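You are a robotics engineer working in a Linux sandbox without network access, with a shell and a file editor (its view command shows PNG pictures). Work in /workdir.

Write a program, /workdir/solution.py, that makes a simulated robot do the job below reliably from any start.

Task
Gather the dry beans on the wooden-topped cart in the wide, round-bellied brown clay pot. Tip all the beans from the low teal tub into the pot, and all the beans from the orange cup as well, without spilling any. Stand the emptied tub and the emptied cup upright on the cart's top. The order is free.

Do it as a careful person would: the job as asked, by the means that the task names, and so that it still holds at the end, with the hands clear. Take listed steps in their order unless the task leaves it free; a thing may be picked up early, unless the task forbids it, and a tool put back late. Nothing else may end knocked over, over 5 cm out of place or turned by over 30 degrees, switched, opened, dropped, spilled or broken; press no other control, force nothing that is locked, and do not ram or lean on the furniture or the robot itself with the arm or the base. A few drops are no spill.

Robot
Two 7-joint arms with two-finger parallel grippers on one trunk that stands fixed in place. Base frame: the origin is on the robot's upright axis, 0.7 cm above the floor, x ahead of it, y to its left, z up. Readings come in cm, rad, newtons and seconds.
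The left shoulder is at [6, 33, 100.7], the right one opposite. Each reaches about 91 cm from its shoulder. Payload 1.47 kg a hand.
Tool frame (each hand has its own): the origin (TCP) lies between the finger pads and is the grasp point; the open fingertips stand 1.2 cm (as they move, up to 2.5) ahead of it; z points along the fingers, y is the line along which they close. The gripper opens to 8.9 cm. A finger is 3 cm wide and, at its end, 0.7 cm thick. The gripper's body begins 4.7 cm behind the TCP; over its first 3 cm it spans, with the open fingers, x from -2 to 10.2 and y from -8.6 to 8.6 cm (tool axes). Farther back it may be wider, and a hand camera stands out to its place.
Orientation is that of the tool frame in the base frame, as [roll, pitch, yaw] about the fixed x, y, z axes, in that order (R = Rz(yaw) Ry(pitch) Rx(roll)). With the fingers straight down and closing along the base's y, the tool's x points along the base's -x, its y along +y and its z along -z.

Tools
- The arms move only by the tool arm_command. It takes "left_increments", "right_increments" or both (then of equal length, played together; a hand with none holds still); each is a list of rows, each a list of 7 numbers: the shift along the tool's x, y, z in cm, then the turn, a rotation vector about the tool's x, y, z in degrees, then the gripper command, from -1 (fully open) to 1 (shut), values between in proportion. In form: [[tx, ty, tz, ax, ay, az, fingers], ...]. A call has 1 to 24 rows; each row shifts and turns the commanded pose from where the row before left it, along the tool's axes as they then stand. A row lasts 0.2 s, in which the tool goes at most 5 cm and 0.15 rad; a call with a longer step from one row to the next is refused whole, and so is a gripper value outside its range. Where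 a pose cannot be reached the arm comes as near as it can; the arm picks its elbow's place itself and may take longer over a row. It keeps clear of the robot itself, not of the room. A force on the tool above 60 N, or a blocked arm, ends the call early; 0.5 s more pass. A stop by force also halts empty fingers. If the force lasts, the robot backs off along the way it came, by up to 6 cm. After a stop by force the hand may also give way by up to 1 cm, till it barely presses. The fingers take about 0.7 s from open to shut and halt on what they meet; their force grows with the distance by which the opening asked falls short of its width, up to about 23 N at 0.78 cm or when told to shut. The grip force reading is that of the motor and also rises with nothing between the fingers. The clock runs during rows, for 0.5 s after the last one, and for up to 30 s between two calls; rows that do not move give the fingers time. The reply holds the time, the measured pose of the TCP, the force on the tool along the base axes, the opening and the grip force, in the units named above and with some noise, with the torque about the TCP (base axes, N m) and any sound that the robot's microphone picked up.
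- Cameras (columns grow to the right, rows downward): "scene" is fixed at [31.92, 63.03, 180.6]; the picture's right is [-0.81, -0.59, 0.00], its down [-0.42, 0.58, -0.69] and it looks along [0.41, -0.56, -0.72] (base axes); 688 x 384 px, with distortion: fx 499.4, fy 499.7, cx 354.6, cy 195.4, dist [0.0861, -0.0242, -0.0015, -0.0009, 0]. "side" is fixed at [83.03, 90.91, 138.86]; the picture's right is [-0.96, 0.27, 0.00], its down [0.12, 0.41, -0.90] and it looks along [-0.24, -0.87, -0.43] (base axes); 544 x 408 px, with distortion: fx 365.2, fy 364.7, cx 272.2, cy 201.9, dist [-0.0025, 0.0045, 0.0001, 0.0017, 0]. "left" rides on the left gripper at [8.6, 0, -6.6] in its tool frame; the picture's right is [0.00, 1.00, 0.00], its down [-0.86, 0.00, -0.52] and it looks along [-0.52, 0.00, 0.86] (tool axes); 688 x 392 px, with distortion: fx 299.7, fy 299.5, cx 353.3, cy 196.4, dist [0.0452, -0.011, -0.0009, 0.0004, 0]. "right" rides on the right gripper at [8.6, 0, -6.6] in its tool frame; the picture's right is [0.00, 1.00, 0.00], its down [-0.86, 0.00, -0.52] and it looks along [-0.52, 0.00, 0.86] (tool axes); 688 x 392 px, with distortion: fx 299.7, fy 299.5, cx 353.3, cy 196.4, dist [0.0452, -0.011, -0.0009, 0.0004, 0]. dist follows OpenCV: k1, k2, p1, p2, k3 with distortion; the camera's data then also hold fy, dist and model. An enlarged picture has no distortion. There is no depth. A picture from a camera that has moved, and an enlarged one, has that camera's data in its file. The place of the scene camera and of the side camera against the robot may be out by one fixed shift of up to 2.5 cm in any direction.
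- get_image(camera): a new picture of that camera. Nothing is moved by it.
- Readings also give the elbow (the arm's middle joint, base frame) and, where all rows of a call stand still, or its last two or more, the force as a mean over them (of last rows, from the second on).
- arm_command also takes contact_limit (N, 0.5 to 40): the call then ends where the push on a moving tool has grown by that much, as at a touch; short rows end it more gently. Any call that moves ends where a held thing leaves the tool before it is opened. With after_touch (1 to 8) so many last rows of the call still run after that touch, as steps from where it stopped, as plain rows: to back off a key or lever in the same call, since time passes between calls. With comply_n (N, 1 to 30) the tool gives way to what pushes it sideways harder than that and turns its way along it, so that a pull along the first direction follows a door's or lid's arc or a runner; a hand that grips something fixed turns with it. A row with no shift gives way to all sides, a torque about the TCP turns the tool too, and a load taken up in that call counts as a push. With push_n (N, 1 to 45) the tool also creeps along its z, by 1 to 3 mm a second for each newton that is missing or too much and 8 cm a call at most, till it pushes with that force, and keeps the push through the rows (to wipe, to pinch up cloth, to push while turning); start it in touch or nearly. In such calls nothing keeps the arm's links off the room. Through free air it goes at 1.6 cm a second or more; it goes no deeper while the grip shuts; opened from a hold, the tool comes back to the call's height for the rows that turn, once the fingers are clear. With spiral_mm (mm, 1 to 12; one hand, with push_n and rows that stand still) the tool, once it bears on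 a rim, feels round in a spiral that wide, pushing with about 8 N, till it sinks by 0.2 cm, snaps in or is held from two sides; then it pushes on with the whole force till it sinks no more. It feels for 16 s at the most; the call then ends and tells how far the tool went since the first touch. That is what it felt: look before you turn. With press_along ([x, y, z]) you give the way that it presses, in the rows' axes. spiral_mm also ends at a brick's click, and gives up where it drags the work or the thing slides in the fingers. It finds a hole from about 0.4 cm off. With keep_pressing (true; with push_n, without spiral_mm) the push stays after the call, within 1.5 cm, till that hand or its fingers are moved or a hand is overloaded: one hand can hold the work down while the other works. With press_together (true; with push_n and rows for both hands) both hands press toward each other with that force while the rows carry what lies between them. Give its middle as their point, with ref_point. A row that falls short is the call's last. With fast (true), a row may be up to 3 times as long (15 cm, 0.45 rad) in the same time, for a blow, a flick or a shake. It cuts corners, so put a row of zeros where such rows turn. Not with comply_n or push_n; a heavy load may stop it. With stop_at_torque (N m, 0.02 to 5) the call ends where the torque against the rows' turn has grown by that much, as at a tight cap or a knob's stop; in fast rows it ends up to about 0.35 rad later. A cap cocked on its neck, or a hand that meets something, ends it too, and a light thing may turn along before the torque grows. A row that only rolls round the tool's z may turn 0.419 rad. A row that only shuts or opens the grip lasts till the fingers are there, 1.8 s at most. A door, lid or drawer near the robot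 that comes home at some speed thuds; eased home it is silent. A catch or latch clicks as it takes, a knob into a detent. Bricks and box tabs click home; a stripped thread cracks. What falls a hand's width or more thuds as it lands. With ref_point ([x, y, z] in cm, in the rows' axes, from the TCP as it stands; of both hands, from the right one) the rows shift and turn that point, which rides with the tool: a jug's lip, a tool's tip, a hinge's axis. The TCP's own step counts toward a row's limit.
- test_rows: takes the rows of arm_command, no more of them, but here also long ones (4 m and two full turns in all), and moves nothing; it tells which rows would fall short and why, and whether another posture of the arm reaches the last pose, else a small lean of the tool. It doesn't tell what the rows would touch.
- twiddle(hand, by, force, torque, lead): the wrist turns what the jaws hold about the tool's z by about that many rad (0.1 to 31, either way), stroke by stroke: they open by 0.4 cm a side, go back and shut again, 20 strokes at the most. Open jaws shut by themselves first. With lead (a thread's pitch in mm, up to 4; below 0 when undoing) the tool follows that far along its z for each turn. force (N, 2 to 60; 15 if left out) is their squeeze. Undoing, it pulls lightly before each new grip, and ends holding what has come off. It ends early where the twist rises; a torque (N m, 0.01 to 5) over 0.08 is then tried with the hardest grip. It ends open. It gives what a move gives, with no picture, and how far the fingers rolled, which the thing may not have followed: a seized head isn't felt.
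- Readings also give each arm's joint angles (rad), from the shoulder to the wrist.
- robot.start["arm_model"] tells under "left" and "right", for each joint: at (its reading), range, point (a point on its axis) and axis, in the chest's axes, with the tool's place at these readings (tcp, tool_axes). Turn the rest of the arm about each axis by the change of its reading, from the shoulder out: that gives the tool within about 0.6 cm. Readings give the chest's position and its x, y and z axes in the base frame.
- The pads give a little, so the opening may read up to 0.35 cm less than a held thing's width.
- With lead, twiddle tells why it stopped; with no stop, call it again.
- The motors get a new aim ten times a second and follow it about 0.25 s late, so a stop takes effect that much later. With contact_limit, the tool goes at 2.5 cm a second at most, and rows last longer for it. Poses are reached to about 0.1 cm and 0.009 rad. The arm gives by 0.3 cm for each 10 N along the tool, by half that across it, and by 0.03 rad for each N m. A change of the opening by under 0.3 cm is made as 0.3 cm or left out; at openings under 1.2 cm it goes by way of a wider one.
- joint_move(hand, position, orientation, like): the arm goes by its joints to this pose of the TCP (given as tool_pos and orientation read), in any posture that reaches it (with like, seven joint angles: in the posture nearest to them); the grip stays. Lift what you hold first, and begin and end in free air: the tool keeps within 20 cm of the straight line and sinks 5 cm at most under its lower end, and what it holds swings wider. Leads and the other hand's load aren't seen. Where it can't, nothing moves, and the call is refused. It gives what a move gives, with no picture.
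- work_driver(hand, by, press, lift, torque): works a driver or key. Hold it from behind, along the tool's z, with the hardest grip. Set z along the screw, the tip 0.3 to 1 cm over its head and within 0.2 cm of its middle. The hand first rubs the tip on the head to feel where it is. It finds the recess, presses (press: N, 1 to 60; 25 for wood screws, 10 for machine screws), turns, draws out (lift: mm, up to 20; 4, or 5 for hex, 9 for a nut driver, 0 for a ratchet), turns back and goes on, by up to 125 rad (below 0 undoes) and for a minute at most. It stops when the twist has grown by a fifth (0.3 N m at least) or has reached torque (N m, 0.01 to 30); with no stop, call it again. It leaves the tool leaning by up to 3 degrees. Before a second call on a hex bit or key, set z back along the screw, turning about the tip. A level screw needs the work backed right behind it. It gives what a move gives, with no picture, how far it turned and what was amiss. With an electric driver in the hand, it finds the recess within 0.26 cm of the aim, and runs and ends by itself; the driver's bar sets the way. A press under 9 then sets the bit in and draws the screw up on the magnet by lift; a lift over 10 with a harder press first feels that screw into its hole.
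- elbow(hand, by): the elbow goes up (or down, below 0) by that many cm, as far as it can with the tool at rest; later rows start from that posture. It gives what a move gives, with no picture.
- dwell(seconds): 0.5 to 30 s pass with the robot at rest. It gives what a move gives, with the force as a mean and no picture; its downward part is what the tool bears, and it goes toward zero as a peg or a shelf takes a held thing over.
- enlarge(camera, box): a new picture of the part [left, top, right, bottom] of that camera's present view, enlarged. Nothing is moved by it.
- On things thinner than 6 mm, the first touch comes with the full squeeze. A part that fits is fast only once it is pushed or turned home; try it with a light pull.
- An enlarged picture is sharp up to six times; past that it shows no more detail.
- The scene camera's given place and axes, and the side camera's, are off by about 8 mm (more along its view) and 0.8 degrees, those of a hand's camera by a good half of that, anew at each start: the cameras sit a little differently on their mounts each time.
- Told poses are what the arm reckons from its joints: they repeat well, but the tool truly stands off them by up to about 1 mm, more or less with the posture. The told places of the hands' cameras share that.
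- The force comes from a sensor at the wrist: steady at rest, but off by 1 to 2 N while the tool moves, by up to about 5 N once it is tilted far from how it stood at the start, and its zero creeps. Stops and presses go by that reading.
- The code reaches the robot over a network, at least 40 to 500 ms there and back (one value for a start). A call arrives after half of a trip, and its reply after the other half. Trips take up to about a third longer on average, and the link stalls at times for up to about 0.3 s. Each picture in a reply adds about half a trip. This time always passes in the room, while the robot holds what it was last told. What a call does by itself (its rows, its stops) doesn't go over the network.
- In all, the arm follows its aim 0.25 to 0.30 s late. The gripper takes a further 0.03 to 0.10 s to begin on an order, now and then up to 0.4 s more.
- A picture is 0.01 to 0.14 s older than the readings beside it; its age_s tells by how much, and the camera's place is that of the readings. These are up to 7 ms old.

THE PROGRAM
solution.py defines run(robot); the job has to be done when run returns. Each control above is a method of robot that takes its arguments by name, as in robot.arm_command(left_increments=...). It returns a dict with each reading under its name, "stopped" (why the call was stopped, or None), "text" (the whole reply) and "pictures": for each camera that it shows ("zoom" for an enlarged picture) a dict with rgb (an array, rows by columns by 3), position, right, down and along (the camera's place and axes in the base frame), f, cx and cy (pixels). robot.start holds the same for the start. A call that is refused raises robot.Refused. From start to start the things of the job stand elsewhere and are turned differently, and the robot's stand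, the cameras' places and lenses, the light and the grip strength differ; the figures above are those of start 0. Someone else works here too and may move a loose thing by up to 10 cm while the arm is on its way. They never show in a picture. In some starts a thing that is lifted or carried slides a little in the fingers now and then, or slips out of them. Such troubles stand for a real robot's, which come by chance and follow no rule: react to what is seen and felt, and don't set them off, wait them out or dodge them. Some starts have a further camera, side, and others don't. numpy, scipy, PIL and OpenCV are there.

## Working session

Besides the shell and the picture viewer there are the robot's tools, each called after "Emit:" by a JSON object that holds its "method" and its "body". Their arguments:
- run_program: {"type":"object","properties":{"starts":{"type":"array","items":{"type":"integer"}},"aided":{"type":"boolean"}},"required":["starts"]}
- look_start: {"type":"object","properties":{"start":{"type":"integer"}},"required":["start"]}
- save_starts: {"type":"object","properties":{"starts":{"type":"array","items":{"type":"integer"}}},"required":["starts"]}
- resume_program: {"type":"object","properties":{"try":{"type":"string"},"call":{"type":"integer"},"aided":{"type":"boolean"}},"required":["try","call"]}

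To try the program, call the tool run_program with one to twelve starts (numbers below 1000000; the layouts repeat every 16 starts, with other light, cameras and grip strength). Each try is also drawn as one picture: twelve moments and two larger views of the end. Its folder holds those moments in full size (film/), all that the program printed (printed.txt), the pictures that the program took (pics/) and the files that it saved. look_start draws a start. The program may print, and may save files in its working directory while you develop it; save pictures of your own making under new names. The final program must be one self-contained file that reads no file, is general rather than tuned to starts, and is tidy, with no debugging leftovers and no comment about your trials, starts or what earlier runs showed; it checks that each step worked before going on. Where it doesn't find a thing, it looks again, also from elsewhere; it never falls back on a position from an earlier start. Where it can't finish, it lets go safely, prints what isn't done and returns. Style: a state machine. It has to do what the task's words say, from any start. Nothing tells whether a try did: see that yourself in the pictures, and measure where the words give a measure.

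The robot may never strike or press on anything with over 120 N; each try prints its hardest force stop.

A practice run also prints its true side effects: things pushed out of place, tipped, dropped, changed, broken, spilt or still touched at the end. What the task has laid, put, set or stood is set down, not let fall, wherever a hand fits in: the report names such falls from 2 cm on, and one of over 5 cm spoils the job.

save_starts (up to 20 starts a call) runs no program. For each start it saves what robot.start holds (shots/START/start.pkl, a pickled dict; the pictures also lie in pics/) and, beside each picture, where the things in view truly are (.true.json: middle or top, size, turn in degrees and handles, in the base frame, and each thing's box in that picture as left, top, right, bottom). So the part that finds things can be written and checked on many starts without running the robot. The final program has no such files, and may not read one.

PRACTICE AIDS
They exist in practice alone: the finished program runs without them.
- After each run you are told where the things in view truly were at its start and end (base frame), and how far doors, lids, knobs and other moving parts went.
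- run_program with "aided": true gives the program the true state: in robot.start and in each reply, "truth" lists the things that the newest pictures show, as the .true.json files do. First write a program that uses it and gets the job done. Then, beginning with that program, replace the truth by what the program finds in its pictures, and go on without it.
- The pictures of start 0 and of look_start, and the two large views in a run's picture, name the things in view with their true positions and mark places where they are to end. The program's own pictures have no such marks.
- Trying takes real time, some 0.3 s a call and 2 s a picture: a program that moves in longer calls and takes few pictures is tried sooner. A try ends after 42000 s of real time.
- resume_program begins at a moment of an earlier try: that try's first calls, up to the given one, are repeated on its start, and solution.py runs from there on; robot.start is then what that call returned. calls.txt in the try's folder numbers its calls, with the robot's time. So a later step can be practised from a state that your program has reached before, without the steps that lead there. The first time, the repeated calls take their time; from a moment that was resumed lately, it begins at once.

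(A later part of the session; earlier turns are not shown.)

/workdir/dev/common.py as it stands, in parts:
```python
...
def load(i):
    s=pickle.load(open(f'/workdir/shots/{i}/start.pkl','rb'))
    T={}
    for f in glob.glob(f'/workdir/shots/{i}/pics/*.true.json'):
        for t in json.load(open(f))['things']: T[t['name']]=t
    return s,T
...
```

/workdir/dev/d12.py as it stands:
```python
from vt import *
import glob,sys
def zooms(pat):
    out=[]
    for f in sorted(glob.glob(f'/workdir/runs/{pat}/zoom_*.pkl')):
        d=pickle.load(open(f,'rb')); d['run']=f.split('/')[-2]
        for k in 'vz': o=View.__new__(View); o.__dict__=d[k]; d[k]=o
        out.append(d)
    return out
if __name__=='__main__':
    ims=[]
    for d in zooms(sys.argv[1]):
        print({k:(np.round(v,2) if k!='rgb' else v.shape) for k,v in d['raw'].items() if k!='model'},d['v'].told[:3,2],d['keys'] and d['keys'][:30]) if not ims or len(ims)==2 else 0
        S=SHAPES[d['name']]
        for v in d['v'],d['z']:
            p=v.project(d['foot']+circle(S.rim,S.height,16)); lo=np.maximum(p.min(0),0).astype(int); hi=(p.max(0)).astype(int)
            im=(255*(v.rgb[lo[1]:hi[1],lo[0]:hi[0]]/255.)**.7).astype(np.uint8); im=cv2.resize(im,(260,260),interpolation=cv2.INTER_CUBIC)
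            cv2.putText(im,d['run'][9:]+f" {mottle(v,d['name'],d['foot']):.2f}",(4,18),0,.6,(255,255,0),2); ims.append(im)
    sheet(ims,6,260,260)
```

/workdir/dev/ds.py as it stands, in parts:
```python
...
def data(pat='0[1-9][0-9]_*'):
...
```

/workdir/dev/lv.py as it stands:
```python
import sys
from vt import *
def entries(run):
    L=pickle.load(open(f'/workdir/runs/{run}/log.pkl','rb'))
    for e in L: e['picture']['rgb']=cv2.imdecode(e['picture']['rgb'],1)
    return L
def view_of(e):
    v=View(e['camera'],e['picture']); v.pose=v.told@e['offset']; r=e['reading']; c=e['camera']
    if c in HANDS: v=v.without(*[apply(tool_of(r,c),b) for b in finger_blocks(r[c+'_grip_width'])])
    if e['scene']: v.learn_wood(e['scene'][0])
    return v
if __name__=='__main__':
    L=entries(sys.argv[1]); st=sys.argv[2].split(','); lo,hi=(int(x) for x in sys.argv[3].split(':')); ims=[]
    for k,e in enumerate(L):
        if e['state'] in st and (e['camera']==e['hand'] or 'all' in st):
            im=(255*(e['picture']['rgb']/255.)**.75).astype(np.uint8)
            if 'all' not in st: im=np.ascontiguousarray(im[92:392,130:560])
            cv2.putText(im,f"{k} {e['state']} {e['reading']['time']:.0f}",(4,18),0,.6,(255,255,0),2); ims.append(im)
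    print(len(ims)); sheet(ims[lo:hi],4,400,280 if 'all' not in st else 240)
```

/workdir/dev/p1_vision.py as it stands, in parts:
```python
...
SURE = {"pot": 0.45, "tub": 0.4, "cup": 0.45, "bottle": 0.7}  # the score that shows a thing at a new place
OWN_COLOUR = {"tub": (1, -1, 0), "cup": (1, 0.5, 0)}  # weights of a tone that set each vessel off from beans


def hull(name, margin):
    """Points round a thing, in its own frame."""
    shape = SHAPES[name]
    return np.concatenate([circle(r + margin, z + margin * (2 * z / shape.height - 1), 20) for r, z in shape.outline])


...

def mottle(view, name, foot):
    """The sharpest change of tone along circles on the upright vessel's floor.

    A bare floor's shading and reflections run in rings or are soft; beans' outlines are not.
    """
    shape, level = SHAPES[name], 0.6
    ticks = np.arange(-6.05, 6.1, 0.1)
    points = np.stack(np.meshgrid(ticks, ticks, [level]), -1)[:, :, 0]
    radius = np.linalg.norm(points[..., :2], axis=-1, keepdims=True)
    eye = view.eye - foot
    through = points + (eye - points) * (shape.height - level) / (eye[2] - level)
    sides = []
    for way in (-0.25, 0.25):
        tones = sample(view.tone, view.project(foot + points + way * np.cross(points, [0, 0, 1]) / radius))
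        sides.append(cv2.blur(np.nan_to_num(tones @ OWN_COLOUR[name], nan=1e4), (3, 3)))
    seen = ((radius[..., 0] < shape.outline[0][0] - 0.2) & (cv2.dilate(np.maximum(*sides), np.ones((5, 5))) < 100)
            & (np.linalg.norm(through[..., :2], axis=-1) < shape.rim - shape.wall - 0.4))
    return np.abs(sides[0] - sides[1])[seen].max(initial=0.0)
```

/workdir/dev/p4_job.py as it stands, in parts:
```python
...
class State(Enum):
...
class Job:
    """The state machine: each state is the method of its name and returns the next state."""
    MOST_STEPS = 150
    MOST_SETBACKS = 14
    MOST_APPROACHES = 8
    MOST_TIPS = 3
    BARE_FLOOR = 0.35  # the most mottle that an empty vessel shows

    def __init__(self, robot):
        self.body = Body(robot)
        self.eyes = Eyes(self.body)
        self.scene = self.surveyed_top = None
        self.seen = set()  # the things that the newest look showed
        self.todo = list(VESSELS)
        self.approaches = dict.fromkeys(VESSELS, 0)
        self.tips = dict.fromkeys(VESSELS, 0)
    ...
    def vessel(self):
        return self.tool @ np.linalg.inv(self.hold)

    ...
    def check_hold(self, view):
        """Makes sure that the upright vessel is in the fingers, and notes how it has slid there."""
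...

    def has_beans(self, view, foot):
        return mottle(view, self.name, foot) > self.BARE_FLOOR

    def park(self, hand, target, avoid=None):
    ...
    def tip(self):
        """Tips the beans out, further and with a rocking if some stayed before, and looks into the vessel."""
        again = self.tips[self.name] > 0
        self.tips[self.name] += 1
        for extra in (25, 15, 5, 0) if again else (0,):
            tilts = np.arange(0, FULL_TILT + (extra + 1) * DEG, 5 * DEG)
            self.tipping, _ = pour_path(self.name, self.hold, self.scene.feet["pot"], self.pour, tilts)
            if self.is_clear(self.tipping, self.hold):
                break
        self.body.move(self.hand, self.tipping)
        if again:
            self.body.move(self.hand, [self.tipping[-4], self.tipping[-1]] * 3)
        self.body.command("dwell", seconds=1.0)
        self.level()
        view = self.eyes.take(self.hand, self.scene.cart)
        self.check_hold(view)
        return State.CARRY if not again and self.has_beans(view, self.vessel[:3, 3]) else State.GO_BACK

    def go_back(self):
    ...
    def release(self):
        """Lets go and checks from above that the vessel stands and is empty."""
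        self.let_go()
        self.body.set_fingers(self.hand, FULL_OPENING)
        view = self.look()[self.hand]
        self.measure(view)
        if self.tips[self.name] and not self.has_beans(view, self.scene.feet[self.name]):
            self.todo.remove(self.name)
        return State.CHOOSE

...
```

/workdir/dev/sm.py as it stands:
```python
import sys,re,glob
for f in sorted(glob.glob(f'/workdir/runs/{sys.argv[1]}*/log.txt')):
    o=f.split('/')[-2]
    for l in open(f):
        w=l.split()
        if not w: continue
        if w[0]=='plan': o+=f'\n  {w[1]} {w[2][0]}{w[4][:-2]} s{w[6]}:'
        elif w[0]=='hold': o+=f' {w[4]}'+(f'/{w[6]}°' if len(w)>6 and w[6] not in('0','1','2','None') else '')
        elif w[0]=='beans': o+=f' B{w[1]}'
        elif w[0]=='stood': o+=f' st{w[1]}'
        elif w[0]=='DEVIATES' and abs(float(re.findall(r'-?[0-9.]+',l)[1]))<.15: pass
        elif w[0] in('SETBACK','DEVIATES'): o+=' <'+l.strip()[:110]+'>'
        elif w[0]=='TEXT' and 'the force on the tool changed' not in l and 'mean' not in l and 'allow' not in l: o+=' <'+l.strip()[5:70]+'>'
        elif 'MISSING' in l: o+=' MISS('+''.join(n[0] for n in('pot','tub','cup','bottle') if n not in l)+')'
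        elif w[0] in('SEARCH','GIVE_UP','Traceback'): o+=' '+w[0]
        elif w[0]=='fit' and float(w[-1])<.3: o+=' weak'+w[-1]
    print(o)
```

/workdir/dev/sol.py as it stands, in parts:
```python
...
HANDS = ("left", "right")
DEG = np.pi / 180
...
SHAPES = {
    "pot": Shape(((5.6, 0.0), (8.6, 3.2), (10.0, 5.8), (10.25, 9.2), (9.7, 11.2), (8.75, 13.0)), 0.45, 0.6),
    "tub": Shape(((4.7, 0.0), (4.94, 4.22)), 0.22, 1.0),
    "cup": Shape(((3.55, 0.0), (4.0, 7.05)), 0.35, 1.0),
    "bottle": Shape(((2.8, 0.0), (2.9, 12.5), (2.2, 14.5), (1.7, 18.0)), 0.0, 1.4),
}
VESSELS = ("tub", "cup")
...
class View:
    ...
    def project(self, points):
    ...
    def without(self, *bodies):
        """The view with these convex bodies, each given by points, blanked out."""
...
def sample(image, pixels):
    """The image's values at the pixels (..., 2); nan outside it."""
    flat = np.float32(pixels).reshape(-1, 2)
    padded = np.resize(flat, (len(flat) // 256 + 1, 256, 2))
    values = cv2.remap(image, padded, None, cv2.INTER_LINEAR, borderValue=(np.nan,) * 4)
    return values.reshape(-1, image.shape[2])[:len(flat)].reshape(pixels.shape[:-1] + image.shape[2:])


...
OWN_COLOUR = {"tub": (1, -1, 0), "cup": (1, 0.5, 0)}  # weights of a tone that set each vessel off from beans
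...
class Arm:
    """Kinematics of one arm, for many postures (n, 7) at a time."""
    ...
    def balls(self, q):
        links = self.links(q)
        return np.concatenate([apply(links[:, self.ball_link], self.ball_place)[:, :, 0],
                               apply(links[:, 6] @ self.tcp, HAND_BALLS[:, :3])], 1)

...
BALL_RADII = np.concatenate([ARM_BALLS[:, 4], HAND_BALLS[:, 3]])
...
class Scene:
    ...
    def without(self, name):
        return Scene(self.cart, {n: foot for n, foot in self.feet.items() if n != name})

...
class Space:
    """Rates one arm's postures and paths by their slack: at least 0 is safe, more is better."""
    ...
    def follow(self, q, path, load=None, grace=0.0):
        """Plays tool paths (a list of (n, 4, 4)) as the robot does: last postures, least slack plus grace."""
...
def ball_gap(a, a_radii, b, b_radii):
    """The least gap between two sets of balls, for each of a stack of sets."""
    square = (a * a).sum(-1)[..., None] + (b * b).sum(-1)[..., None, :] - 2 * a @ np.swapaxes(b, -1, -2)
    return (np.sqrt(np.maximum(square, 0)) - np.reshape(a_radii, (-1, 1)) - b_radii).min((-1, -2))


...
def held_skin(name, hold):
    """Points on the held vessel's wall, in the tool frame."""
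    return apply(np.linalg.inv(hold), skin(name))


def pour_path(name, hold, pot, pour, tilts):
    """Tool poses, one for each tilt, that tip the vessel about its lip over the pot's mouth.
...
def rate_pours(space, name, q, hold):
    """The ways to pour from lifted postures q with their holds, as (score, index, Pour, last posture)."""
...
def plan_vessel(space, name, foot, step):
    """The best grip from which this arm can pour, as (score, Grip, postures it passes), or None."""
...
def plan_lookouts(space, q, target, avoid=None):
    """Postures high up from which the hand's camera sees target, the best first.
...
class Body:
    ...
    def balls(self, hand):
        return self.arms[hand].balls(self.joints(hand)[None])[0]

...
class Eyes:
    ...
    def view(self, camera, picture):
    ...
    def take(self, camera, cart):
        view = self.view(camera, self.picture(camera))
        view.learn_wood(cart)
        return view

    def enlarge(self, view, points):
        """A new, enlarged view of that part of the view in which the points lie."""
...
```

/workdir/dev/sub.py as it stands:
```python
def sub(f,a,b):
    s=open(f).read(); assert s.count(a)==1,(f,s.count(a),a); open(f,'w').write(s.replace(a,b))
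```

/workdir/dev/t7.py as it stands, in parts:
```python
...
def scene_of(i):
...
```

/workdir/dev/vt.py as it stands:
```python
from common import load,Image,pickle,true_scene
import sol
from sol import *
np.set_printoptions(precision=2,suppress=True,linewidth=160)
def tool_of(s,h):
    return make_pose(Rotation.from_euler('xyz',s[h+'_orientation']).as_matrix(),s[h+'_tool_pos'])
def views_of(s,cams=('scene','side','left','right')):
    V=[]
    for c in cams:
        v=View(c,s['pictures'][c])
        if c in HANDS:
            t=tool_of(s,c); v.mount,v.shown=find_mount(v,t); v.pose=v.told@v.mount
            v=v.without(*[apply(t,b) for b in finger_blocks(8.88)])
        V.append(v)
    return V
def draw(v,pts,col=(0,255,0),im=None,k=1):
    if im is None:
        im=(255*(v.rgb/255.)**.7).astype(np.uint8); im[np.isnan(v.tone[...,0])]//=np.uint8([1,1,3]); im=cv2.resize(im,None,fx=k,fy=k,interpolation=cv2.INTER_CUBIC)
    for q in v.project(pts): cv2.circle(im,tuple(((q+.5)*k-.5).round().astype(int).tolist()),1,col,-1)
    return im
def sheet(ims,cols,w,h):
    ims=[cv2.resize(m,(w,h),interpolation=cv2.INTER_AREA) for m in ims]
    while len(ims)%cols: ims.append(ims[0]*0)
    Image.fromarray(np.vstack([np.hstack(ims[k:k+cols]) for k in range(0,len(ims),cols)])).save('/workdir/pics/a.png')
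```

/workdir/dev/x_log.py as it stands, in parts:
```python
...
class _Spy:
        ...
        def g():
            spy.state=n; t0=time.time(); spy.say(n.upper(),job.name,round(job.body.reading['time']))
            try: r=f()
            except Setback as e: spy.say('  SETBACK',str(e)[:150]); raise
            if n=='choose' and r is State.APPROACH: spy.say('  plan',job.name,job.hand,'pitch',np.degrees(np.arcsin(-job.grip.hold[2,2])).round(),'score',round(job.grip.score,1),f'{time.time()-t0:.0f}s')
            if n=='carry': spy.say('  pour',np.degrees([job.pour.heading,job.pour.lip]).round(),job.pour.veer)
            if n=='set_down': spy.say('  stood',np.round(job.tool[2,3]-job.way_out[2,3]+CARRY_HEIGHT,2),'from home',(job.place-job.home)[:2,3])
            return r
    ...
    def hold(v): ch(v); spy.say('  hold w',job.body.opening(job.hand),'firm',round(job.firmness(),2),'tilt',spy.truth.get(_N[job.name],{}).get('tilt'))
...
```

View /workdir/pics/a.png

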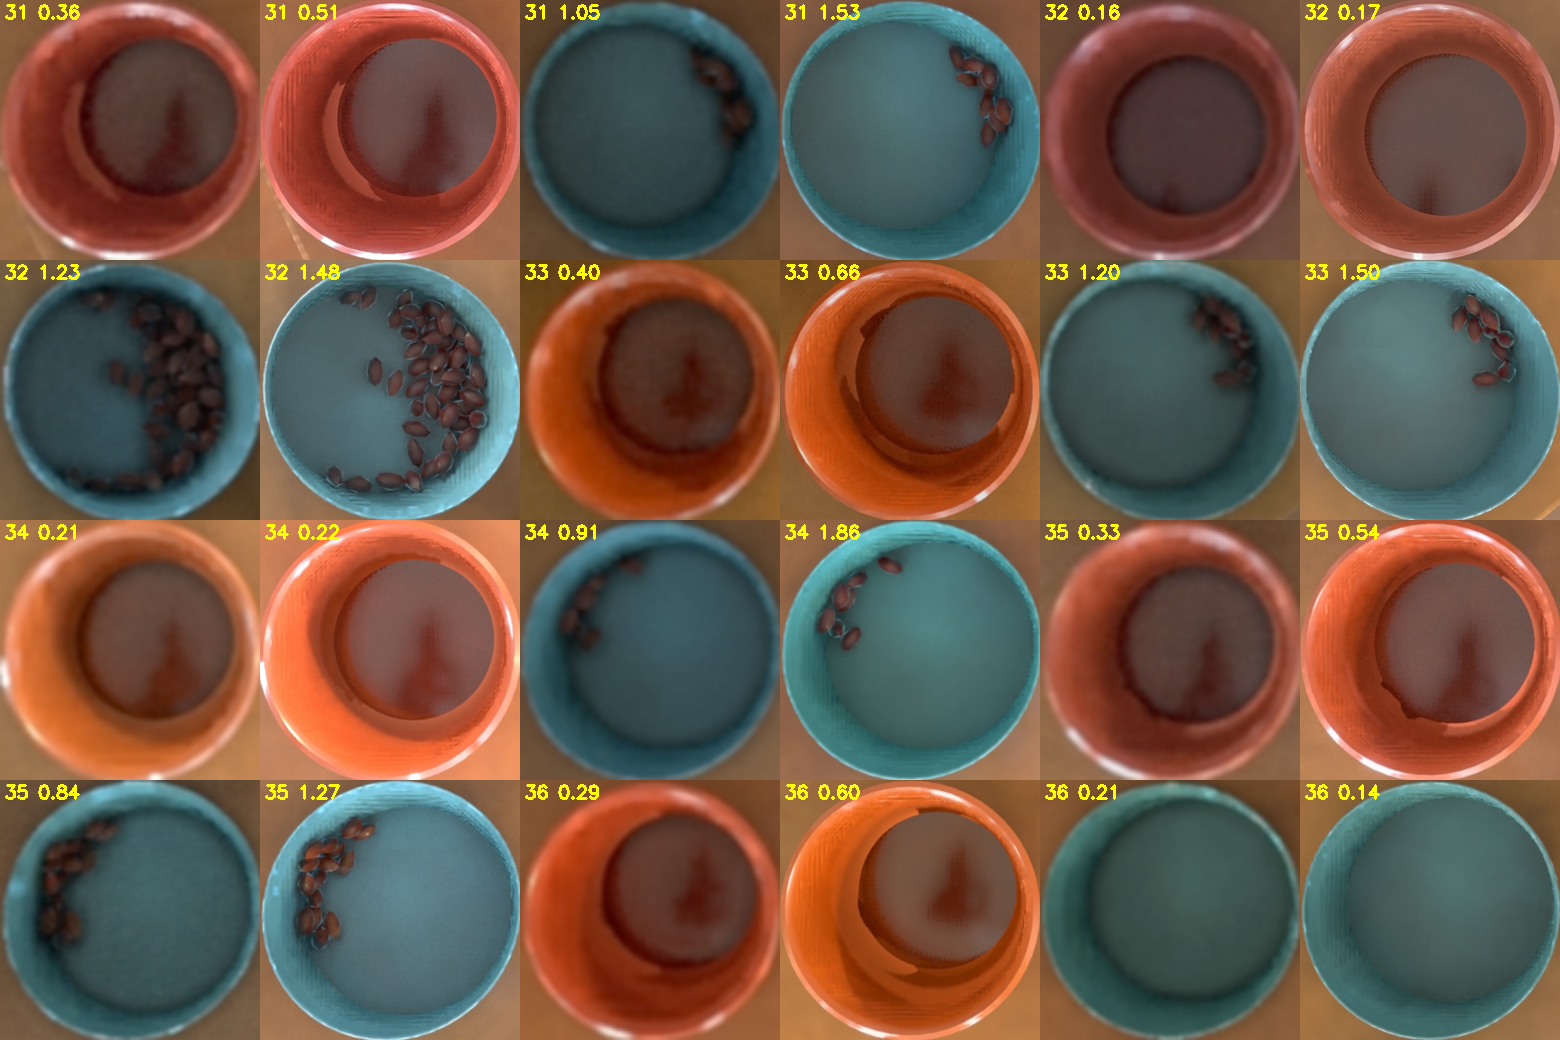

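```bash
cd /workdir/dev; python3 sm.py 016 | cut -c1-260; cat > d13.py <<'E'
from d12 import *
from ds import data,view_of
def mot(view,name,foot,R,step,level=.6,w=None):
    shape = SHAPES[name]
    ticks = np.arange(-5.025, 5.05, 0.05)
    points = np.stack(np.meshgrid(ticks, ticks, [level]), -1)[:, :, 0]
    radius = np.linalg.norm(points[..., :2], axis=-1, keepdims=True)
    eye = view.eye - foot
    through = points + (eye - points) * (shape.height - level) / (eye[2] - level)
    a,b=[cv2.blur(np.nan_to_num(sample(view.tone, view.project(foot + points + way * np.cross(points, [0, 0, 1]) / radius))@(w or OWN_COLOUR[name]),nan=1e4),(3,3)) for way in(-step,step)]
    seen = (radius[..., 0] < R) & (np.linalg.norm(through[..., :2], axis=-1) < shape.rim - shape.wall - 0.3)&(cv2.dilate(np.maximum(a,b),np.ones((9,9)))<100)
    return np.abs(a-b)[seen].max(initial=0)
if __name__=='__main__':
  rnd=np.random.default_rng(0)
  for d in sorted(zooms(sys.argv[1]),key=lambda d:d['name']):
    n=d['name']; R0={'cup':2.5,'tub':4.0}[n]
    print(d['run'],n,*[np.array([mot(d['z'],n,d['foot'],R0+k,st,lv) for k in(0,.15,.3,.45)]) for st,lv in((.1,.6),(.2,.6),(.1,.3),(.1,.9))])
  for e in data('017_start2[678]'):
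    if e['state']=='tip': print(e['run'],np.array([mot(view_of(e),'cup',e['foot'],2.5+k,st) for st in(.1,.2) for k in(0,.15,.3,.45)]))
E
python3 d13.py '018*'
```

```text
016_start16
  tub r45 s1.9: 0.98 0.97 0.99 0.99 B0.0 0.99 0.99 st0.07 B0.0
  cup l45 s2.3: 1.05 1.03 1.05 1.06 B0.11 1.06 1.01 st0.01 B0.04
016_start17
  tub r45 s2.0: 1.02 1.01 0.87/5° 0.85/5° B0.0 0.86/5° 0.76/9° st0.16 B0.0
  cup l54 s3.1: 0.99 0.95 1.0 0.98 B0.1 0.97 0.9 st-0.06 B0.0
016_start18
  tub r45 s2.0: 0.99 0.96 0.98 0.96 B0.0 0.96 0.98 st0.08 B0.0
  cup r45 s2.3: 1.01 1.0 0.99 1.01 B0.3 1.01 0.95 0.99 1.01 st0.03 B0.06
016_start19
  tub r37 s1.4: 0.98 <SETBACK the right arm stopped: stopped in row 8 (right hand): the held thing left the tool; the commanded pose>
  tub r37 s1.4: 0.99 1.03 1.08/4° 1.15/7° B0.0 1.15/7° 1.11/7° st1.0 B0.0
  cup l54 s3.0: 0.95 0.86/4° 0.88/4° 0.78/7° B0.17 0.74/7° 0.73/7° st-0.39 B0.04
016_start20
  tub r54 s2.7: 1.02 1.0 1.02 1.0 B0.0 1.0 1.0 st0.01 B0.0
  cup r54 s3.1: 0.97 0.92 0.96 0.95 B0.04 0.95 0.94 st-0.13 B0.08
016_start21
  tub r45 s2.0: <SETBACK the right arm took another posture>
  tub r45 s2.0: 1.01 0.83/5° 0.81/8° 0.72/8° B0.02 0.69/8° <SETBACK the tub has slid too far in the fingers> 0.69/8° 0.52/11° st-0.28 B0.02
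  tub r45 s2.0: 1.04 0.94 0.94/3° 0.83/6° 0.79/6° 0.78/7° st0.08 B0.0
  cup l30 s0.2: 0.98 1.01 0.99 1.03 B0.08 0.68 0.7 st-0.51 B0.01
016_start22
  tub r54 s2.5: 1.03 1.03 1.06 1.04 B0.0 1.04 1.03 st0.07 B0.0
  cup r45 s2.3: 1.01 0.98 1.03 1.01 B0.3 0.99 0.92 st-0.23 B0.08
016_start23
  cup r45 s2.4: 0.96 <SETBACK the right arm stopped: stopped in row 8 (right hand): the held thing left the tool; the commanded pose>
  cup r45 s2.3: 0.98 0.88/4° 0.88/4° 0.83/6° B0.02 0.84/6° 0.86/6° st0.13 B0.0
  tub r54 s-0.3: 0.98 1.01 1.01 0.82/5° B0.0 0.81/5° 0.64/8° st-0.06 B0.0
018_start31 cup [0.12 0.12 0.14 0.15] [0.21 0.21 0.21 0.21] [0.12 0.12 0.12 0.15] [0.12 0.12 0.15 0.16]
018_start32 cup [0.09 0.09 0.09 0.1 ] [0.15 0.15 0.15 0.16] [0.09 0.09 0.09 0.1 ] [0.09 0.09 0.09 0.1 ]
018_start33 cup [0.09 0.09 0.09 0.18] [0.14 0.14 0.14 0.26] [0.09 0.09 0.09 0.18] [0.08 0.08 0.08 0.2 ]
018_start34 cup [0.07 0.07 0.07 0.07] [0.12 0.12 0.12 0.12] [0.07 0.07 0.07 0.07] [0.07 0.07 0.07 0.07]
018_start35 cup [0.13 0.13 0.13 0.13] [0.2 0.2 0.2 0.2] [0.13 0.13 0.13 0.13] [0.13 0.13 0.13 0.13]
018_start36 cup [0.11 0.11 0.11 0.17] [0.18 0.18 0.18 0.25] [0.11 0.11 0.11 0.13] [0.11 0.11 0.11 0.21]
018_start31 tub [1.58 1.58 1.58 1.58] [1.95 1.95 1.95 1.95] [1.58 1.58 1.58 1.58] [1.62 1.62 1.62 1.62]
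018_start32 tub [1.59 1.59 1.59 1.59] [1.73 1.73 1.73 1.73] [1.62 1.62 1.62 1.62] [1.59 1.59 1.59 1.59]
018_start33 tub [1.66 1.66 1.66 1.66] [1.82 1.82 1.82 1.82] [1.64 1.64 1.64 1.64] [1.7 1.7 1.7 1.7]
018_start34 tub [1.39 1.68 1.68 1.68] [1.74 2.02 2.02 2.02] [1.33 1.61 1.67 1.67] [1.55 1.66 1.66 1.66]
018_start35 tub [1.2 1.2 1.2 1.2] [1.33 1.33 1.35 1.35] [1.21 1.21 1.21 1.21] [1.18 1.18 1.18 1.18]
018_start36 tub [0.06 0.06 0.06 0.19] [0.09 0.1  0.11 0.18] [0.06 0.06 0.06 0.09] [0.06 0.07 0.12 0.23]
017_start26 [1.28 1.28 1.28 1.28 1.38 1.38 1.38 1.38]
017_start26 [1.23 1.23 1.23 1.23 1.4  1.4  1.4  1.4 ]
017_start26 [1.11 1.11 1.11 1.11 1.3  1.3  1.3  1.3 ]
017_start26 [1.08 1.16 1.16 1.16 1.23 1.23 1.23 1.23]
017_start26 [0.47 0.47 0.47 0.47 0.59 0.59 0.59 0.6 ]
017_start26 [0.07 0.08 0.09 0.25 0.1  0.1  0.15 0.49]
017_start27 [1.26 1.26 1.26 1.26 1.53 1.53 1.53 1.53]
017_start27 [1.3  1.41 1.41 1.41 1.22 1.54 1.54 1.54]
017_start27 [1.3 1.3 1.3 1.3 1.5 1.5 1.5 1.5]
017_start27 [0.87 0.87 0.87 0.96 1.12 1.2  1.4  1.43]
017_start27 [1.18 1.18 1.49 1.53 1.26 1.5  1.67 1.67]
017_start27 [0.64 0.64 0.64 0.64 0.78 0.78 0.78 0.78]
017_start27 [0.32 0.36 0.38 0.38 0.54 0.6  0.61 0.61]
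017_start28 [1.51 1.51 1.51 1.51 1.55 1.55 1.55 1.55]
017_start28 [1.39 1.39 1.39 1.39 1.52 1.52 1.52 1.52]
017_start28 [1.2  1.2  1.2  1.2  1.74 1.74 1.74 1.74]
017_start28 [1.18 1.18 1.18 1.24 1.47 1.47 1.55 1.55]
017_start28 [0.75 0.84 0.84 0.84 0.81 0.82 0.83 0.83]
017_start28 [0.11 0.14 0.18 0.39 0.21 0.23 0.3  0.73]
017_start28 [0.12 0.15 0.29 0.43 0.2  0.23 0.37 0.71]
```

```bash
cd /workdir/runs; for d in 016* 017* 018*; do echo -n "$d: "; awk '/^PINCH/{printf " |%s ",$2} /hold w/{printf "%s ",$3}' $d/log.txt; echo; done; cd ../dev; python3 lv.py 016_start21 pinch,carry,tip,go_back 0:12
```

```text
016_start16:  |tub 1.0 1.0 1.0 1.0 1.0 1.0  |cup 1.27 1.27 1.27 1.27 1.27 1.27 
016_start17:  |tub 0.92 0.92 0.85 0.85 0.85 0.81  |cup 1.2 1.15 1.15 1.15 1.15 1.03 
016_start18:  |tub 0.97 0.97 0.97 0.91 0.91 0.91  |cup 1.31 1.31 1.31 1.31 1.31 1.31 1.31 1.31 
016_start19:  |tub 0.93  |tub 0.87 0.87 0.84 0.81 0.81 0.81  |cup 1.33 1.21 1.21 1.08 1.08 1.08 
016_start20:  |tub 0.87 0.87 0.87 0.87 0.87 0.87  |cup 1.29 1.29 1.29 1.29 1.29 1.29 
016_start21:  |tub 1.01 0.81 0.76 0.76 0.76 0.76 0.73  |tub 0.87 0.84 0.84 0.81 0.81 0.81  |cup 1.12 1.12 1.04 1.04 1.04 1.04 
016_start22:  |tub 0.88 0.88 0.88 0.88 0.88 0.88  |cup 1.29 1.29 1.29 1.29 1.29 1.23 
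016_start23:  |cup 1.33  |cup 1.29 1.12 1.12 0.99 0.99 0.99  |tub 0.85 0.85 0.85 0.82 0.82 0.75 
017_start25:  |cup 1.36 1.36 1.36 1.27 1.08 1.05 0.93 0.84 0.81 0.78 0.53 0.53 0.53 
017_start26:  |cup 1.33 1.33 1.33 1.16 1.05 0.95 0.95 0.95 0.95 0.95 0.95 
017_start27:  |cup 1.15 1.15 1.15 1.02 1.02 0.96 0.96 0.96 0.96 0.96 0.96 0.93 
017_start28:  |cup 1.36 1.36 1.36 1.36 1.36 1.36 1.32 1.2 1.03 1.03 1.03 1.03 
017_start29:  |cup 1.26 1.18 1.18 1.15 0.96 0.55 0.55 0.55 
017_start30:  |cup 1.18 1.18 1.18 1.07 1.07 1.0 0.96 0.93 0.85 0.85 0.85 0.81 0.81 0.81 
018_start31:  |tub 0.87 0.87 0.87 0.87 0.87 0.87 0.87 0.87  |cup 1.36 1.36 1.36 1.36 1.36 1.36 1.36 
018_start32:  |tub 0.99 0.99 0.97 0.87 0.71 0.71 0.71  |cup 1.29 1.29 1.15 0.97 0.85 0.85 0.85 
018_start33:  |tub 0.92 0.92 0.92 0.92 0.92 0.92 0.92 0.92  |cup 1.19 1.19 1.19 1.19 1.16 1.16 1.16 
018_start34:  |tub 0.97 0.97 0.97 0.97 0.94 0.94 0.94 0.94  |cup 1.3 1.3 1.3 1.3 1.3 1.3 1.3 
018_start35:  |tub 0.83 0.83 0.83 0.83 0.83 0.83 0.83 0.83  |cup 1.36 1.36 1.36 1.36 1.36 1.36 1.36 
018_start36:  |tub 0.85 0.85 0.85 0.85 0.81 0.81 0.81 0.81 0.81  |cup 1.29 1.29 1.29 1.29 1.29 1.29 1.29 
22
```

View /workdir/pics/a.png

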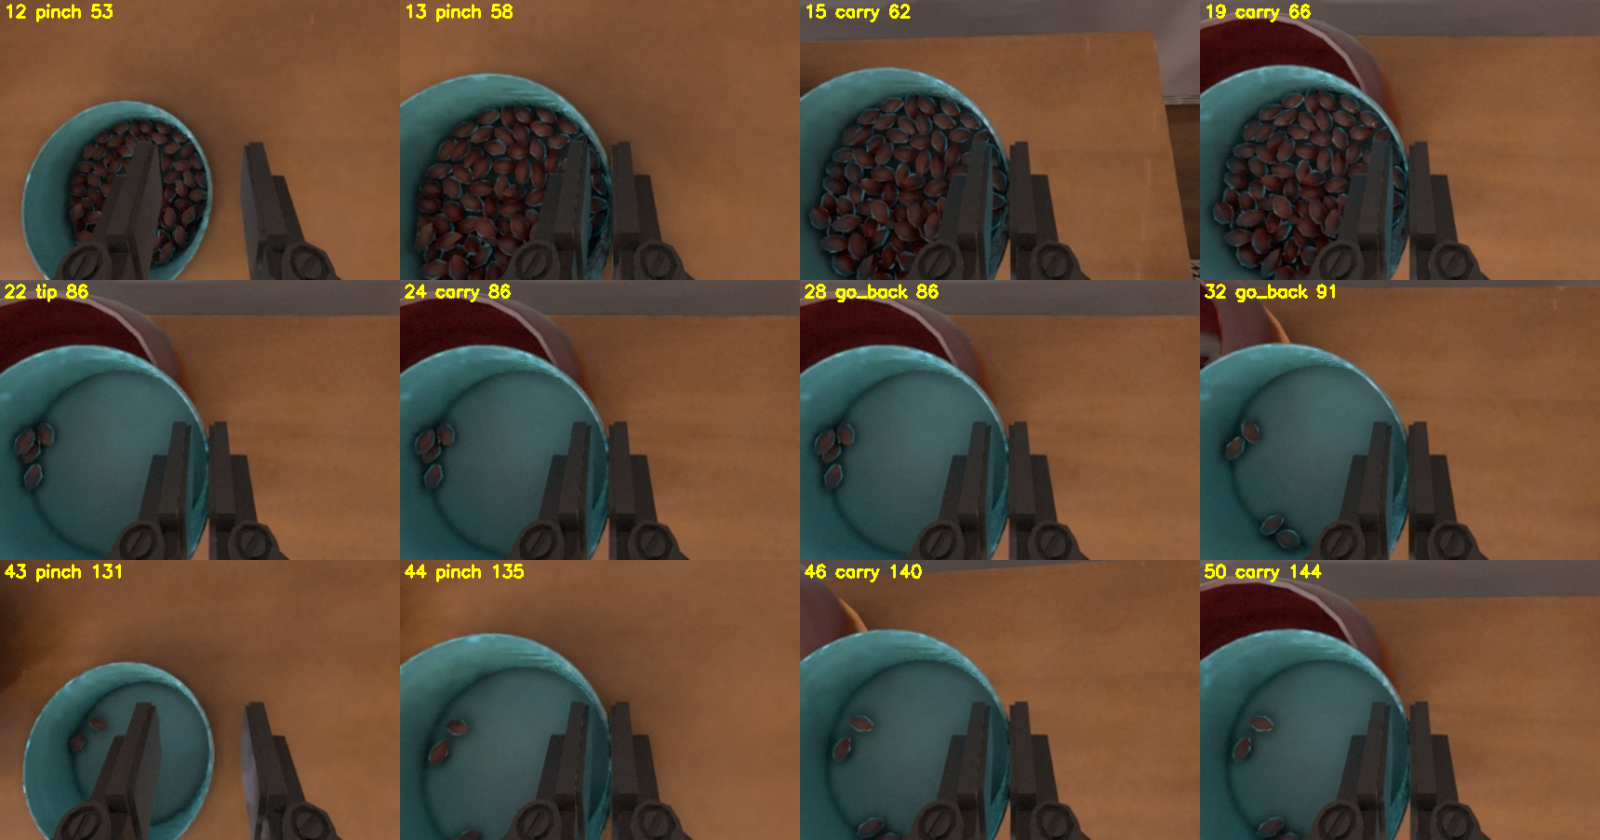

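```bash
cd /workdir/dev; cat > e1.py <<'E'
from sub import sub
import re
s=open('p1_vision.py').read()
i=s.index('def mottle(')
s=s[:i]+'''def mottle(view, name, foot):
    """The sharpest change of tone along circles on the standing vessel's floor, in an enlarged view.

    A bare floor's shading and reflections run in rings or are soft; beans' outlines are not.
    """
    shape, level = SHAPES[name], 0.6
    ticks = np.arange(-5.025, 5.05, 0.05)
    points = np.stack(np.meshgrid(ticks, ticks, [level]), -1)[:, :, 0]
    radius = np.linalg.norm(points[..., :2], axis=-1)
    step = 0.1 * np.cross(points, [0, 0, 1]) / radius[..., None]
    ahead, behind = (sample(view.tone, view.project(foot + points + way * step)) for way in (1, -1))
    change = cv2.blur(np.nan_to_num((ahead - behind) @ OWN_COLOUR[name]), (3, 3))
    eye = view.eye - foot
    at_rim = points + (eye - points) * (shape.height - level) / (eye[2] - level)
    seen = ((radius < shape.outline[0][0] - shape.wall * 2.15)
            & (np.linalg.norm(at_rim[..., :2], axis=-1) < shape.rim - shape.wall - 0.35))
    return np.abs(change)[seen].max(initial=0.0)
'''
open('p1_vision.py','w').write(s)
sub('p1_vision.py','''OWN_COLOUR = {"tub": (1, -1, 0), "cup": (1, 0.5, 0)}  # weights of a tone that set each vessel off from beans
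''','''OWN_COLOUR = {"tub": (1, -1, 0), "cup": (1, 0.5, 0)}  # weights of a tone that set each vessel off from beans
BARE_FLOOR = {"tub": 0.5, "cup": 0.3}  # the most mottle that an empty vessel shows
''')
sub('p4_job.py','''    BARE_FLOOR = 0.35  # the most mottle that an empty vessel shows
''','')
sub('p4_job.py','''    def has_beans(self, view, foot):
        return mottle(view, self.name, foot) > self.BARE_FLOOR
''','''    def has_beans(self, view):
        foot = self.scene.feet[self.name]
        zoom = self.eyes.enlarge(view, foot + hull(self.name, 0.0))
        return mottle(zoom, self.name, foot) > BARE_FLOOR[self.name]
''')
sub('p4_job.py','''        """Tips the beans out, further and with a rocking if some stayed before, and looks into the vessel."""''','''        """Tips the beans out, as far as there is room; with a rocking, if some stayed before."""''')
sub('p4_job.py','''(25, 15, 5, 0) if again else (0,):''','''range(25 if again else 15, -1, -5):''')
sub('p4_job.py','''        self.level()
        view = self.eyes.take(self.hand, self.scene.cart)
        self.check_hold(view)
        return State.CARRY if not again and self.has_beans(view, self.vessel[:3, 3]) else State.GO_BACK
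''','''        self.level()
        return State.GO_BACK
''')
sub('p4_job.py','''self.has_beans(view, self.scene.feet[self.name]):''','''self.has_beans(view):''')
E
python3 e1.py; rm e1.py; sh mk.sh x_log; cat t7.py; cat t9.py; python3 - <<'E'
from vt import *
Q=np.array([[load(k)[h+'_joint angles'] for h in HANDS] for k in range(76)])
print(Q.min(0),Q.max(0)); s=load(0); print(Arm(s,'left').sense,Arm(s,'right').sense,Arm(s,'left').limits)
E
```

```text
from vt import *
from c3 import prep,N
import time,sys,os
from multiprocessing import Pool
def scene_of(i):
    f=f'/tmp/scene_{i}.pkl'
    if not os.path.exists(f):
        s,T,V,c=prep(i,('scene','side','left','right')); sc=Scene(c)
        for n in SHAPES:
            ft=locate(V,n,sc)
            if ft is not None: sc.feet[n]=ft
        pickle.dump(sc,open(f,'wb'))
    return pickle.load(open(f,'rb'))
def one(i):
    s,T=load(i); sc=scene_of(i); A={h:Arm(s,h) for h in HANDS}; out=f'{i:2d}'
    for n in VESSELS:
        t0=time.time(); P={h:plan_vessel(Space(A[h],sc.without(n)),n,sc.feet[n],.14) for h in HANDS}; P={h:p for h,p in P.items() if p}
        out+=f' | {n} '+' '.join(f'{h[0]}{p[0]:.1f}/{np.degrees(np.arcsin(-p[1].hold[2,2])):.0f}' for h,p in P.items())
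        if P:
            h=max(P,key=lambda h:P[h][0]); o=HANDS[1-HANDS.index(h)]; av=A[h].balls(P[h][2])
            L=plan_lookouts(Space(A[o],sc),np.array(s[o+'_joint angles']),sc.feet['pot'],av)
            out+=f' L{len(L)} gap {ball_gap(A[o].balls(L[0][None]),BALL_RADII,av,BALL_RADII).min():.0f} {A[o].tool(L[0][None])[0,:3,3].round()}' if L else ' NO LOOKOUT'
        out+=f' {time.time()-t0:.1f}s'
    return out
if __name__=='__main__':
    for r in Pool(2).map(one,map(int,sys.argv[1:])): print(r)
from t7 import *
def moved(i,k):
    sc=scene_of(i); rnd=np.random.default_rng(i*100+k); n=('pot','tub','cup')[k%3]
    for _ in range(200):
        a=rnd.uniform(0,7); f=sc.feet[n]+rnd.uniform(6,10)*np.array([np.cos(a),np.sin(a),0])
        if sc.inset(f[None])[0]>SHAPES[n].outline[0][0]+1 and all(np.linalg.norm(f-g)>SHAPES[n].radius+SHAPES[m].radius+1.5 for m,g in sc.without(n).feet.items()): break
    sc.feet[n]=f; return sc,n
def one(a):
    i,k=a; s,T=load(i); sc,m=moved(i,k); A={h:Arm(s,h) for h in HANDS}; out=[]
    for n in VESSELS:
        if m not in('pot',n): continue
        P=[p for h in HANDS for p in [plan_vessel(Space(A[h],sc.without(n)),n,sc.feet[n],.14)] if p]
        p=max(P,key=lambda p:p[0]) if P else None
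        out.append((i,k,m,n,p and round(np.degrees(np.arcsin(-p[1].hold[2,2])))))
    return out
if __name__=='__main__':
    R=sum(Pool(2).map(one,[(i,k) for i in range(16) for k in range(9)]),[])
    import collections; print(collections.Counter(r[4] for r in R)); print([r for r in R if not r[4] or r[4]<37])Traceback (most recent call last):
  File "<stdin>", line 2, in <module>
TypeError: tuple indices must be integers or slices, not str
```

```bash
cd /workdir/dev; python3 - <<'E'
from vt import *
Q=np.array([[load(k)[0][h+'_joint angles'] for h in HANDS] for k in range(76)])
print(Q.min(0),Q.max(0)); s=load(0)[0]; print(Arm(s,'left').sense,Arm(s,'right').sense,Arm(s,'left').limits.T)
print(np.sort(Q[:,:,1].ravel())[::8])
E
cat c3.py; cat > t11.py <<'E'
from t7 import *
def one(i):
    s,T=load(i); sc=scene_of(i); A={h:Arm(s,h) for h in HANDS}; out=f'{i:2d}'
    for n in VESSELS:
        P={h:plan_vessel(Space(A[h],sc.without(n)),n,sc.feet[n],.14) for h in HANDS}; P={h:p for h,p in P.items() if p}
        h=max(P,key=lambda h:P[h][0]); o=HANDS[1-HANDS.index(h)]; av=A[h].balls(P[h][2]); g=P[h][1]
        L=plan_lookouts(Space(A[o],sc),np.array(s[o+'_joint angles']),sc.feet['pot'],av)
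        sp=Space(A[h],sc.without(n),A[o].balls(L[0][None])[0])
        pr=max(rate_pours(sp,n,g.hover[None],g.hold[None]),key=lambda r:r[0]); ex=0
        for e in(5,10,15,20,25):
            path,drop=pour_path(n,g.hold,sc.feet['pot'],pr[2],np.arange(130,131+e,5)*DEG)
            if sp.follow(pr[3][None],path,held_skin(n,g.hold[None]),.4)[1][0]>=0: ex=e
        dr=[float(pour_path(n,g.hold,sc.feet['pot'],pr[2],[t*DEG])[1]) for t in(100,115,130,145)]
        out+=f'\n   {n} {h[0]}{np.degrees(np.arcsin(-g.hold[2,2])):.0f} q2 {g.hover[1]:.2f} ex {ex} drop {np.round(dr,1)} look {L[0][:4]} elbow {A[o].balls(L[0][None])[0,5].round()} gap {ball_gap(A[o].balls(L[0][None]),BALL_RADII,av,BALL_RADII).min():.0f}'
    return out
if __name__=='__main__':
    for r in Pool(2).map(one,map(int,sys.argv[1:])): print(r)
E
python3 t11.py $(seq 0 15)
```

```text
[[-1.13 -0.45 -0.47  0.76 -0.17  1.85 -2.57]
 [-1.1  -0.79 -0.53  1.18 -0.34  1.88 -2.54]] [[ 1.19  0.38  0.38  1.66  0.13  2.18  2.56]
 [ 1.42 -0.17  0.43  1.76  0.26  2.35  2.5 ]]
[-1.  1. -1.  1. -1.  1. -1.] [1. 1. 1. 1. 1. 1. 1.] [[-3.05 -2.02 -3.05 -0.05 -3.05 -1.66 -3.05]
 [ 3.05  2.06  3.05  3.16  3.05  3.11  3.05]]
[-0.79 -0.61 -0.56 -0.45 -0.42 -0.4  -0.37 -0.34 -0.33 -0.31 -0.29 -0.25 -0.23 -0.2  -0.18 -0.16 -0.1  -0.09  0.11]
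from vt import *
import time,sys,os
from multiprocessing import Pool
N={'pot':'clay pot','tub':'small tub','cup':'bean cup','bottle':'baby lotion bottle'}
def prep(i,cams):
    f=f'/tmp/prep_{i}_{len(cams)}.pkl'
    s,T=load(i); V=views_of(s,cams)
    if os.path.exists(f): c0=pickle.load(open(f,'rb'))
    else: c0=guess_cart(V); pickle.dump(c0,open(f,'wb'))
    for v in V: v.learn_wood(c0)
    c,q=fit_cart(V,c0); return s,T,V,c
def one(i):
    cv2.setNumThreads(1)
    s,T,V,c=prep(i,sys.argv[1].split(',')); sc=Scene(c); o={}
    tc=true_scene(sol,i,T)
    if tc is not None:
        d=np.linalg.inv(tc.cart)@c
        if np.abs(d[:3,3]).max()>1.3: print('CART',i,d[:3,3])
    for n in SHAPES:
        t0=time.time(); f,sv=spot(V,n,sc); g,m=fit_thing([v for v,x in zip(V,sv) if x>.1] or V,n,f,.4); sc.feet[n]=g
        tr=np.r_[T[N[n]]['centre'][:2],T[N[n]]['foot_top_z'][0]] if N[n] in T else np.r_[apply(np.linalg.inv(c),g[None])[0]*0+np.nan]
        o[n]=np.r_[i,(f-tr)[:2],g-tr,sv.sum(),sv.max(),np.nanmean(np.concatenate(m)),time.time()-t0,apply(np.linalg.inv(c),g[None])[0,:2]]
    return o
if __name__=='__main__':
    O=Pool(2).map(one,range(76)); pickle.dump(O,open('/tmp/O.pkl','wb'))
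    for n in SHAPES:
        R=np.array([o[n] for o in O]); print(n,np.nanmedian(R,0),np.nanstd(R,0),np.nanmin(R,0),np.nanmax(R,0),sep='\n'); print(R[(np.abs(R[:,3:6])>1.2).any(1)])
    R=np.array([o['bottle'] for o in O])
    for k in range(16): print(k,R[k::16,-2:].round().astype(int).tolist(),R[k::16,6])
 0
   tub r45 q2 0.54 ex 25 drop [2.5 2.5 3.3 8. ] look [-0.08 -0.66 -0.66  2.14] elbow [ -8.  34. 127.] gap 44
   cup l45 q2 0.51 ex 25 drop [2.7 4.2 6.9 9.8] look [ 0.44 -0.51 -0.49  1.97] elbow [ -2. -41. 128.] gap 35
 1
   tub r45 q2 0.20 ex 25 drop [2.5 2.5 3.3 8. ] look [ 0.45 -0.57 -0.53  2.2 ] elbow [ -4.  40. 128.] gap 23
   cup l54 q2 -0.16 ex 25 drop [ 2.5  2.8  6.2 10. ] look [ 0.24 -0.65 -0.63  2.15] elbow [ -7. -40. 126.] gap 23
 2
   tub r45 q2 0.75 ex 25 drop [2.5 2.5 3.3 8. ] look [-0.09 -0.65 -0.65  2.12] elbow [ -8.  34. 127.] gap 28
   cup r45 q2 -0.21 ex 25 drop [ 2.5  2.6  5.9 10. ] look [-0.09 -0.65 -0.65  2.12] elbow [ -8.  34. 127.] gap 24
 3
   tub r37 q2 0.40 ex 25 drop [2.5 2.5 2.5 7.4] look [-0.1  -0.65 -0.64  2.13] elbow [ -8.  34. 127.] gap 26
   cup l54 q2 -0.02 ex 25 drop [ 2.5  2.8  6.2 10. ] look [ 0.25 -0.65 -0.62  2.16] elbow [ -7. -40. 126.] gap 26
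 4
   tub r54 q2 0.53 ex 25 drop [2.5 2.5 3.8 8.3] look [-0.45 -0.51 -0.71  1.8 ] elbow [ -4.  31. 129.] gap 41
   cup r54 q2 0.26 ex 25 drop [ 2.5  2.8  6.2 10. ] look [-0.45 -0.51 -0.71  1.8 ] elbow [ -4.  31. 129.] gap 40
 5
   tub r45 q2 0.26 ex 25 drop [2.5 2.5 3.3 8. ] look [-0.07 -0.58 -0.65  1.88] elbow [ -6.  35. 128.] gap 40
   cup l30 q2 0.57 ex 15 drop [2.7 3.7 5.6 9.7] look [ 0.25 -0.84 -0.51  2.37] elbow [-12. -41. 123.] gap 25
 6
   tub r54 q2 -0.03 ex 25 drop [2.5 2.5 3.8 8.3] look [-0.09 -0.55 -0.65  1.84] elbow [ -5.  34. 128.] gap 32
   cup r45 q2 -0.46 ex 25 drop [ 2.5  2.6  5.9 10. ] look [-0.09 -0.55 -0.65  1.84] elbow [ -5.  34. 128.] gap 30
 7
   tub r45 q2 0.77 ex 25 drop [2.5 2.5 3.3 8. ] look [-0.07 -0.58 -0.65  1.89] elbow [ -6.  35. 128.] gap 43
   cup r45 q2 0.67 ex 25 drop [ 2.5  2.6  5.9 10. ] look [-0.07 -0.58 -0.65  1.89] elbow [ -6.  35. 128.] gap 33
 8
   tub r37 q2 0.68 ex 25 drop [2.5 2.5 2.5 7.4] look [-0.09 -0.64 -0.65  2.09] elbow [ -8.  34. 127.] gap 29
   cup l45 q2 0.69 ex 25 drop [ 2.5  2.6  5.9 10. ] look [ 0.23 -0.63 -0.61  2.12] elbow [ -7. -40. 127.] gap 44
 9
   tub r45 q2 0.44 ex 25 drop [2.5 2.5 3.3 8. ] look [-0.06 -0.67 -0.68  2.15] elbow [ -9.  35. 127.] gap 37
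   cup r45 q2 -0.33 ex 25 drop [ 2.5  2.6  5.9 10. ] look [-0.06 -0.67 -0.68  2.15] elbow [ -9.  35. 127.] gap 32
10
   tub r37 q2 0.89 ex 25 drop [2.5 2.5 2.5 7.4] look [ 1.03 -1.2  -0.21  2.58] elbow [ -7.  55. 116.] gap 22
   cup l45 q2 0.73 ex 25 drop [2.7 4.2 6.9 9.8] look [-0.45 -0.46  0.42  2.12] elbow [ -1. -28. 129.] gap 26
11
   tub r45 q2 0.61 ex 25 drop [2.5 2.5 3.3 8. ] look [-0.07 -0.57 -0.66  1.87] elbow [ -6.  35. 128.] gap 42
   cup r45 q2 0.23 ex 25 drop [ 2.5  2.6  5.9 10. ] look [-0.07 -0.57 -0.66  1.87] elbow [ -6.  35. 128.] gap 39
12
   tub l45 q2 0.62 ex 25 drop [2.5 2.5 3.3 8. ] look [-0.12 -0.61 -0.09  2.06] elbow [ -7. -33. 128.] gap 3
   cup l45 q2 -0.06 ex 25 drop [ 2.5  2.6  5.9 10. ] look [-0.12 -0.61 -0.09  2.06] elbow [ -7. -33. 128.] gap 20
13
   tub r54 q2 0.21 ex 25 drop [2.5 2.5 3.8 8.3] look [ 0.64 -0.59 -0.64  1.91] elbow [ -2.  42. 128.] gap 28
   cup r37 q2 -0.08 ex 25 drop [2.5 2.5 5.3 9.7] look [ 0.64 -0.59 -0.64  1.91] elbow [ -2.  42. 128.] gap 44
14
   tub r54 q2 0.34 ex 25 drop [2.5 2.5 3.8 8.3] look [-0.11 -0.56 -0.65  1.88] elbow [ -6.  34. 128.] gap 23
   cup r63 q2 -0.59 ex 25 drop [ 2.5  3.1  6.5 10.1] look [-0.11 -0.56 -0.65  1.88] elbow [ -6.  34. 128.] gap 24
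15
   tub r45 q2 0.45 ex 25 drop [2.5 2.5 3.3 8. ] look [ 1.1  -0.62 -0.37  2.34] elbow [  1.  45. 128.] gap 26
   cup l45 q2 0.60 ex 25 drop [ 2.5  2.6  5.9 10. ] look [ 0.47 -0.57 -0.53  2.19] elbow [ -3. -42. 128.] gap 17
```

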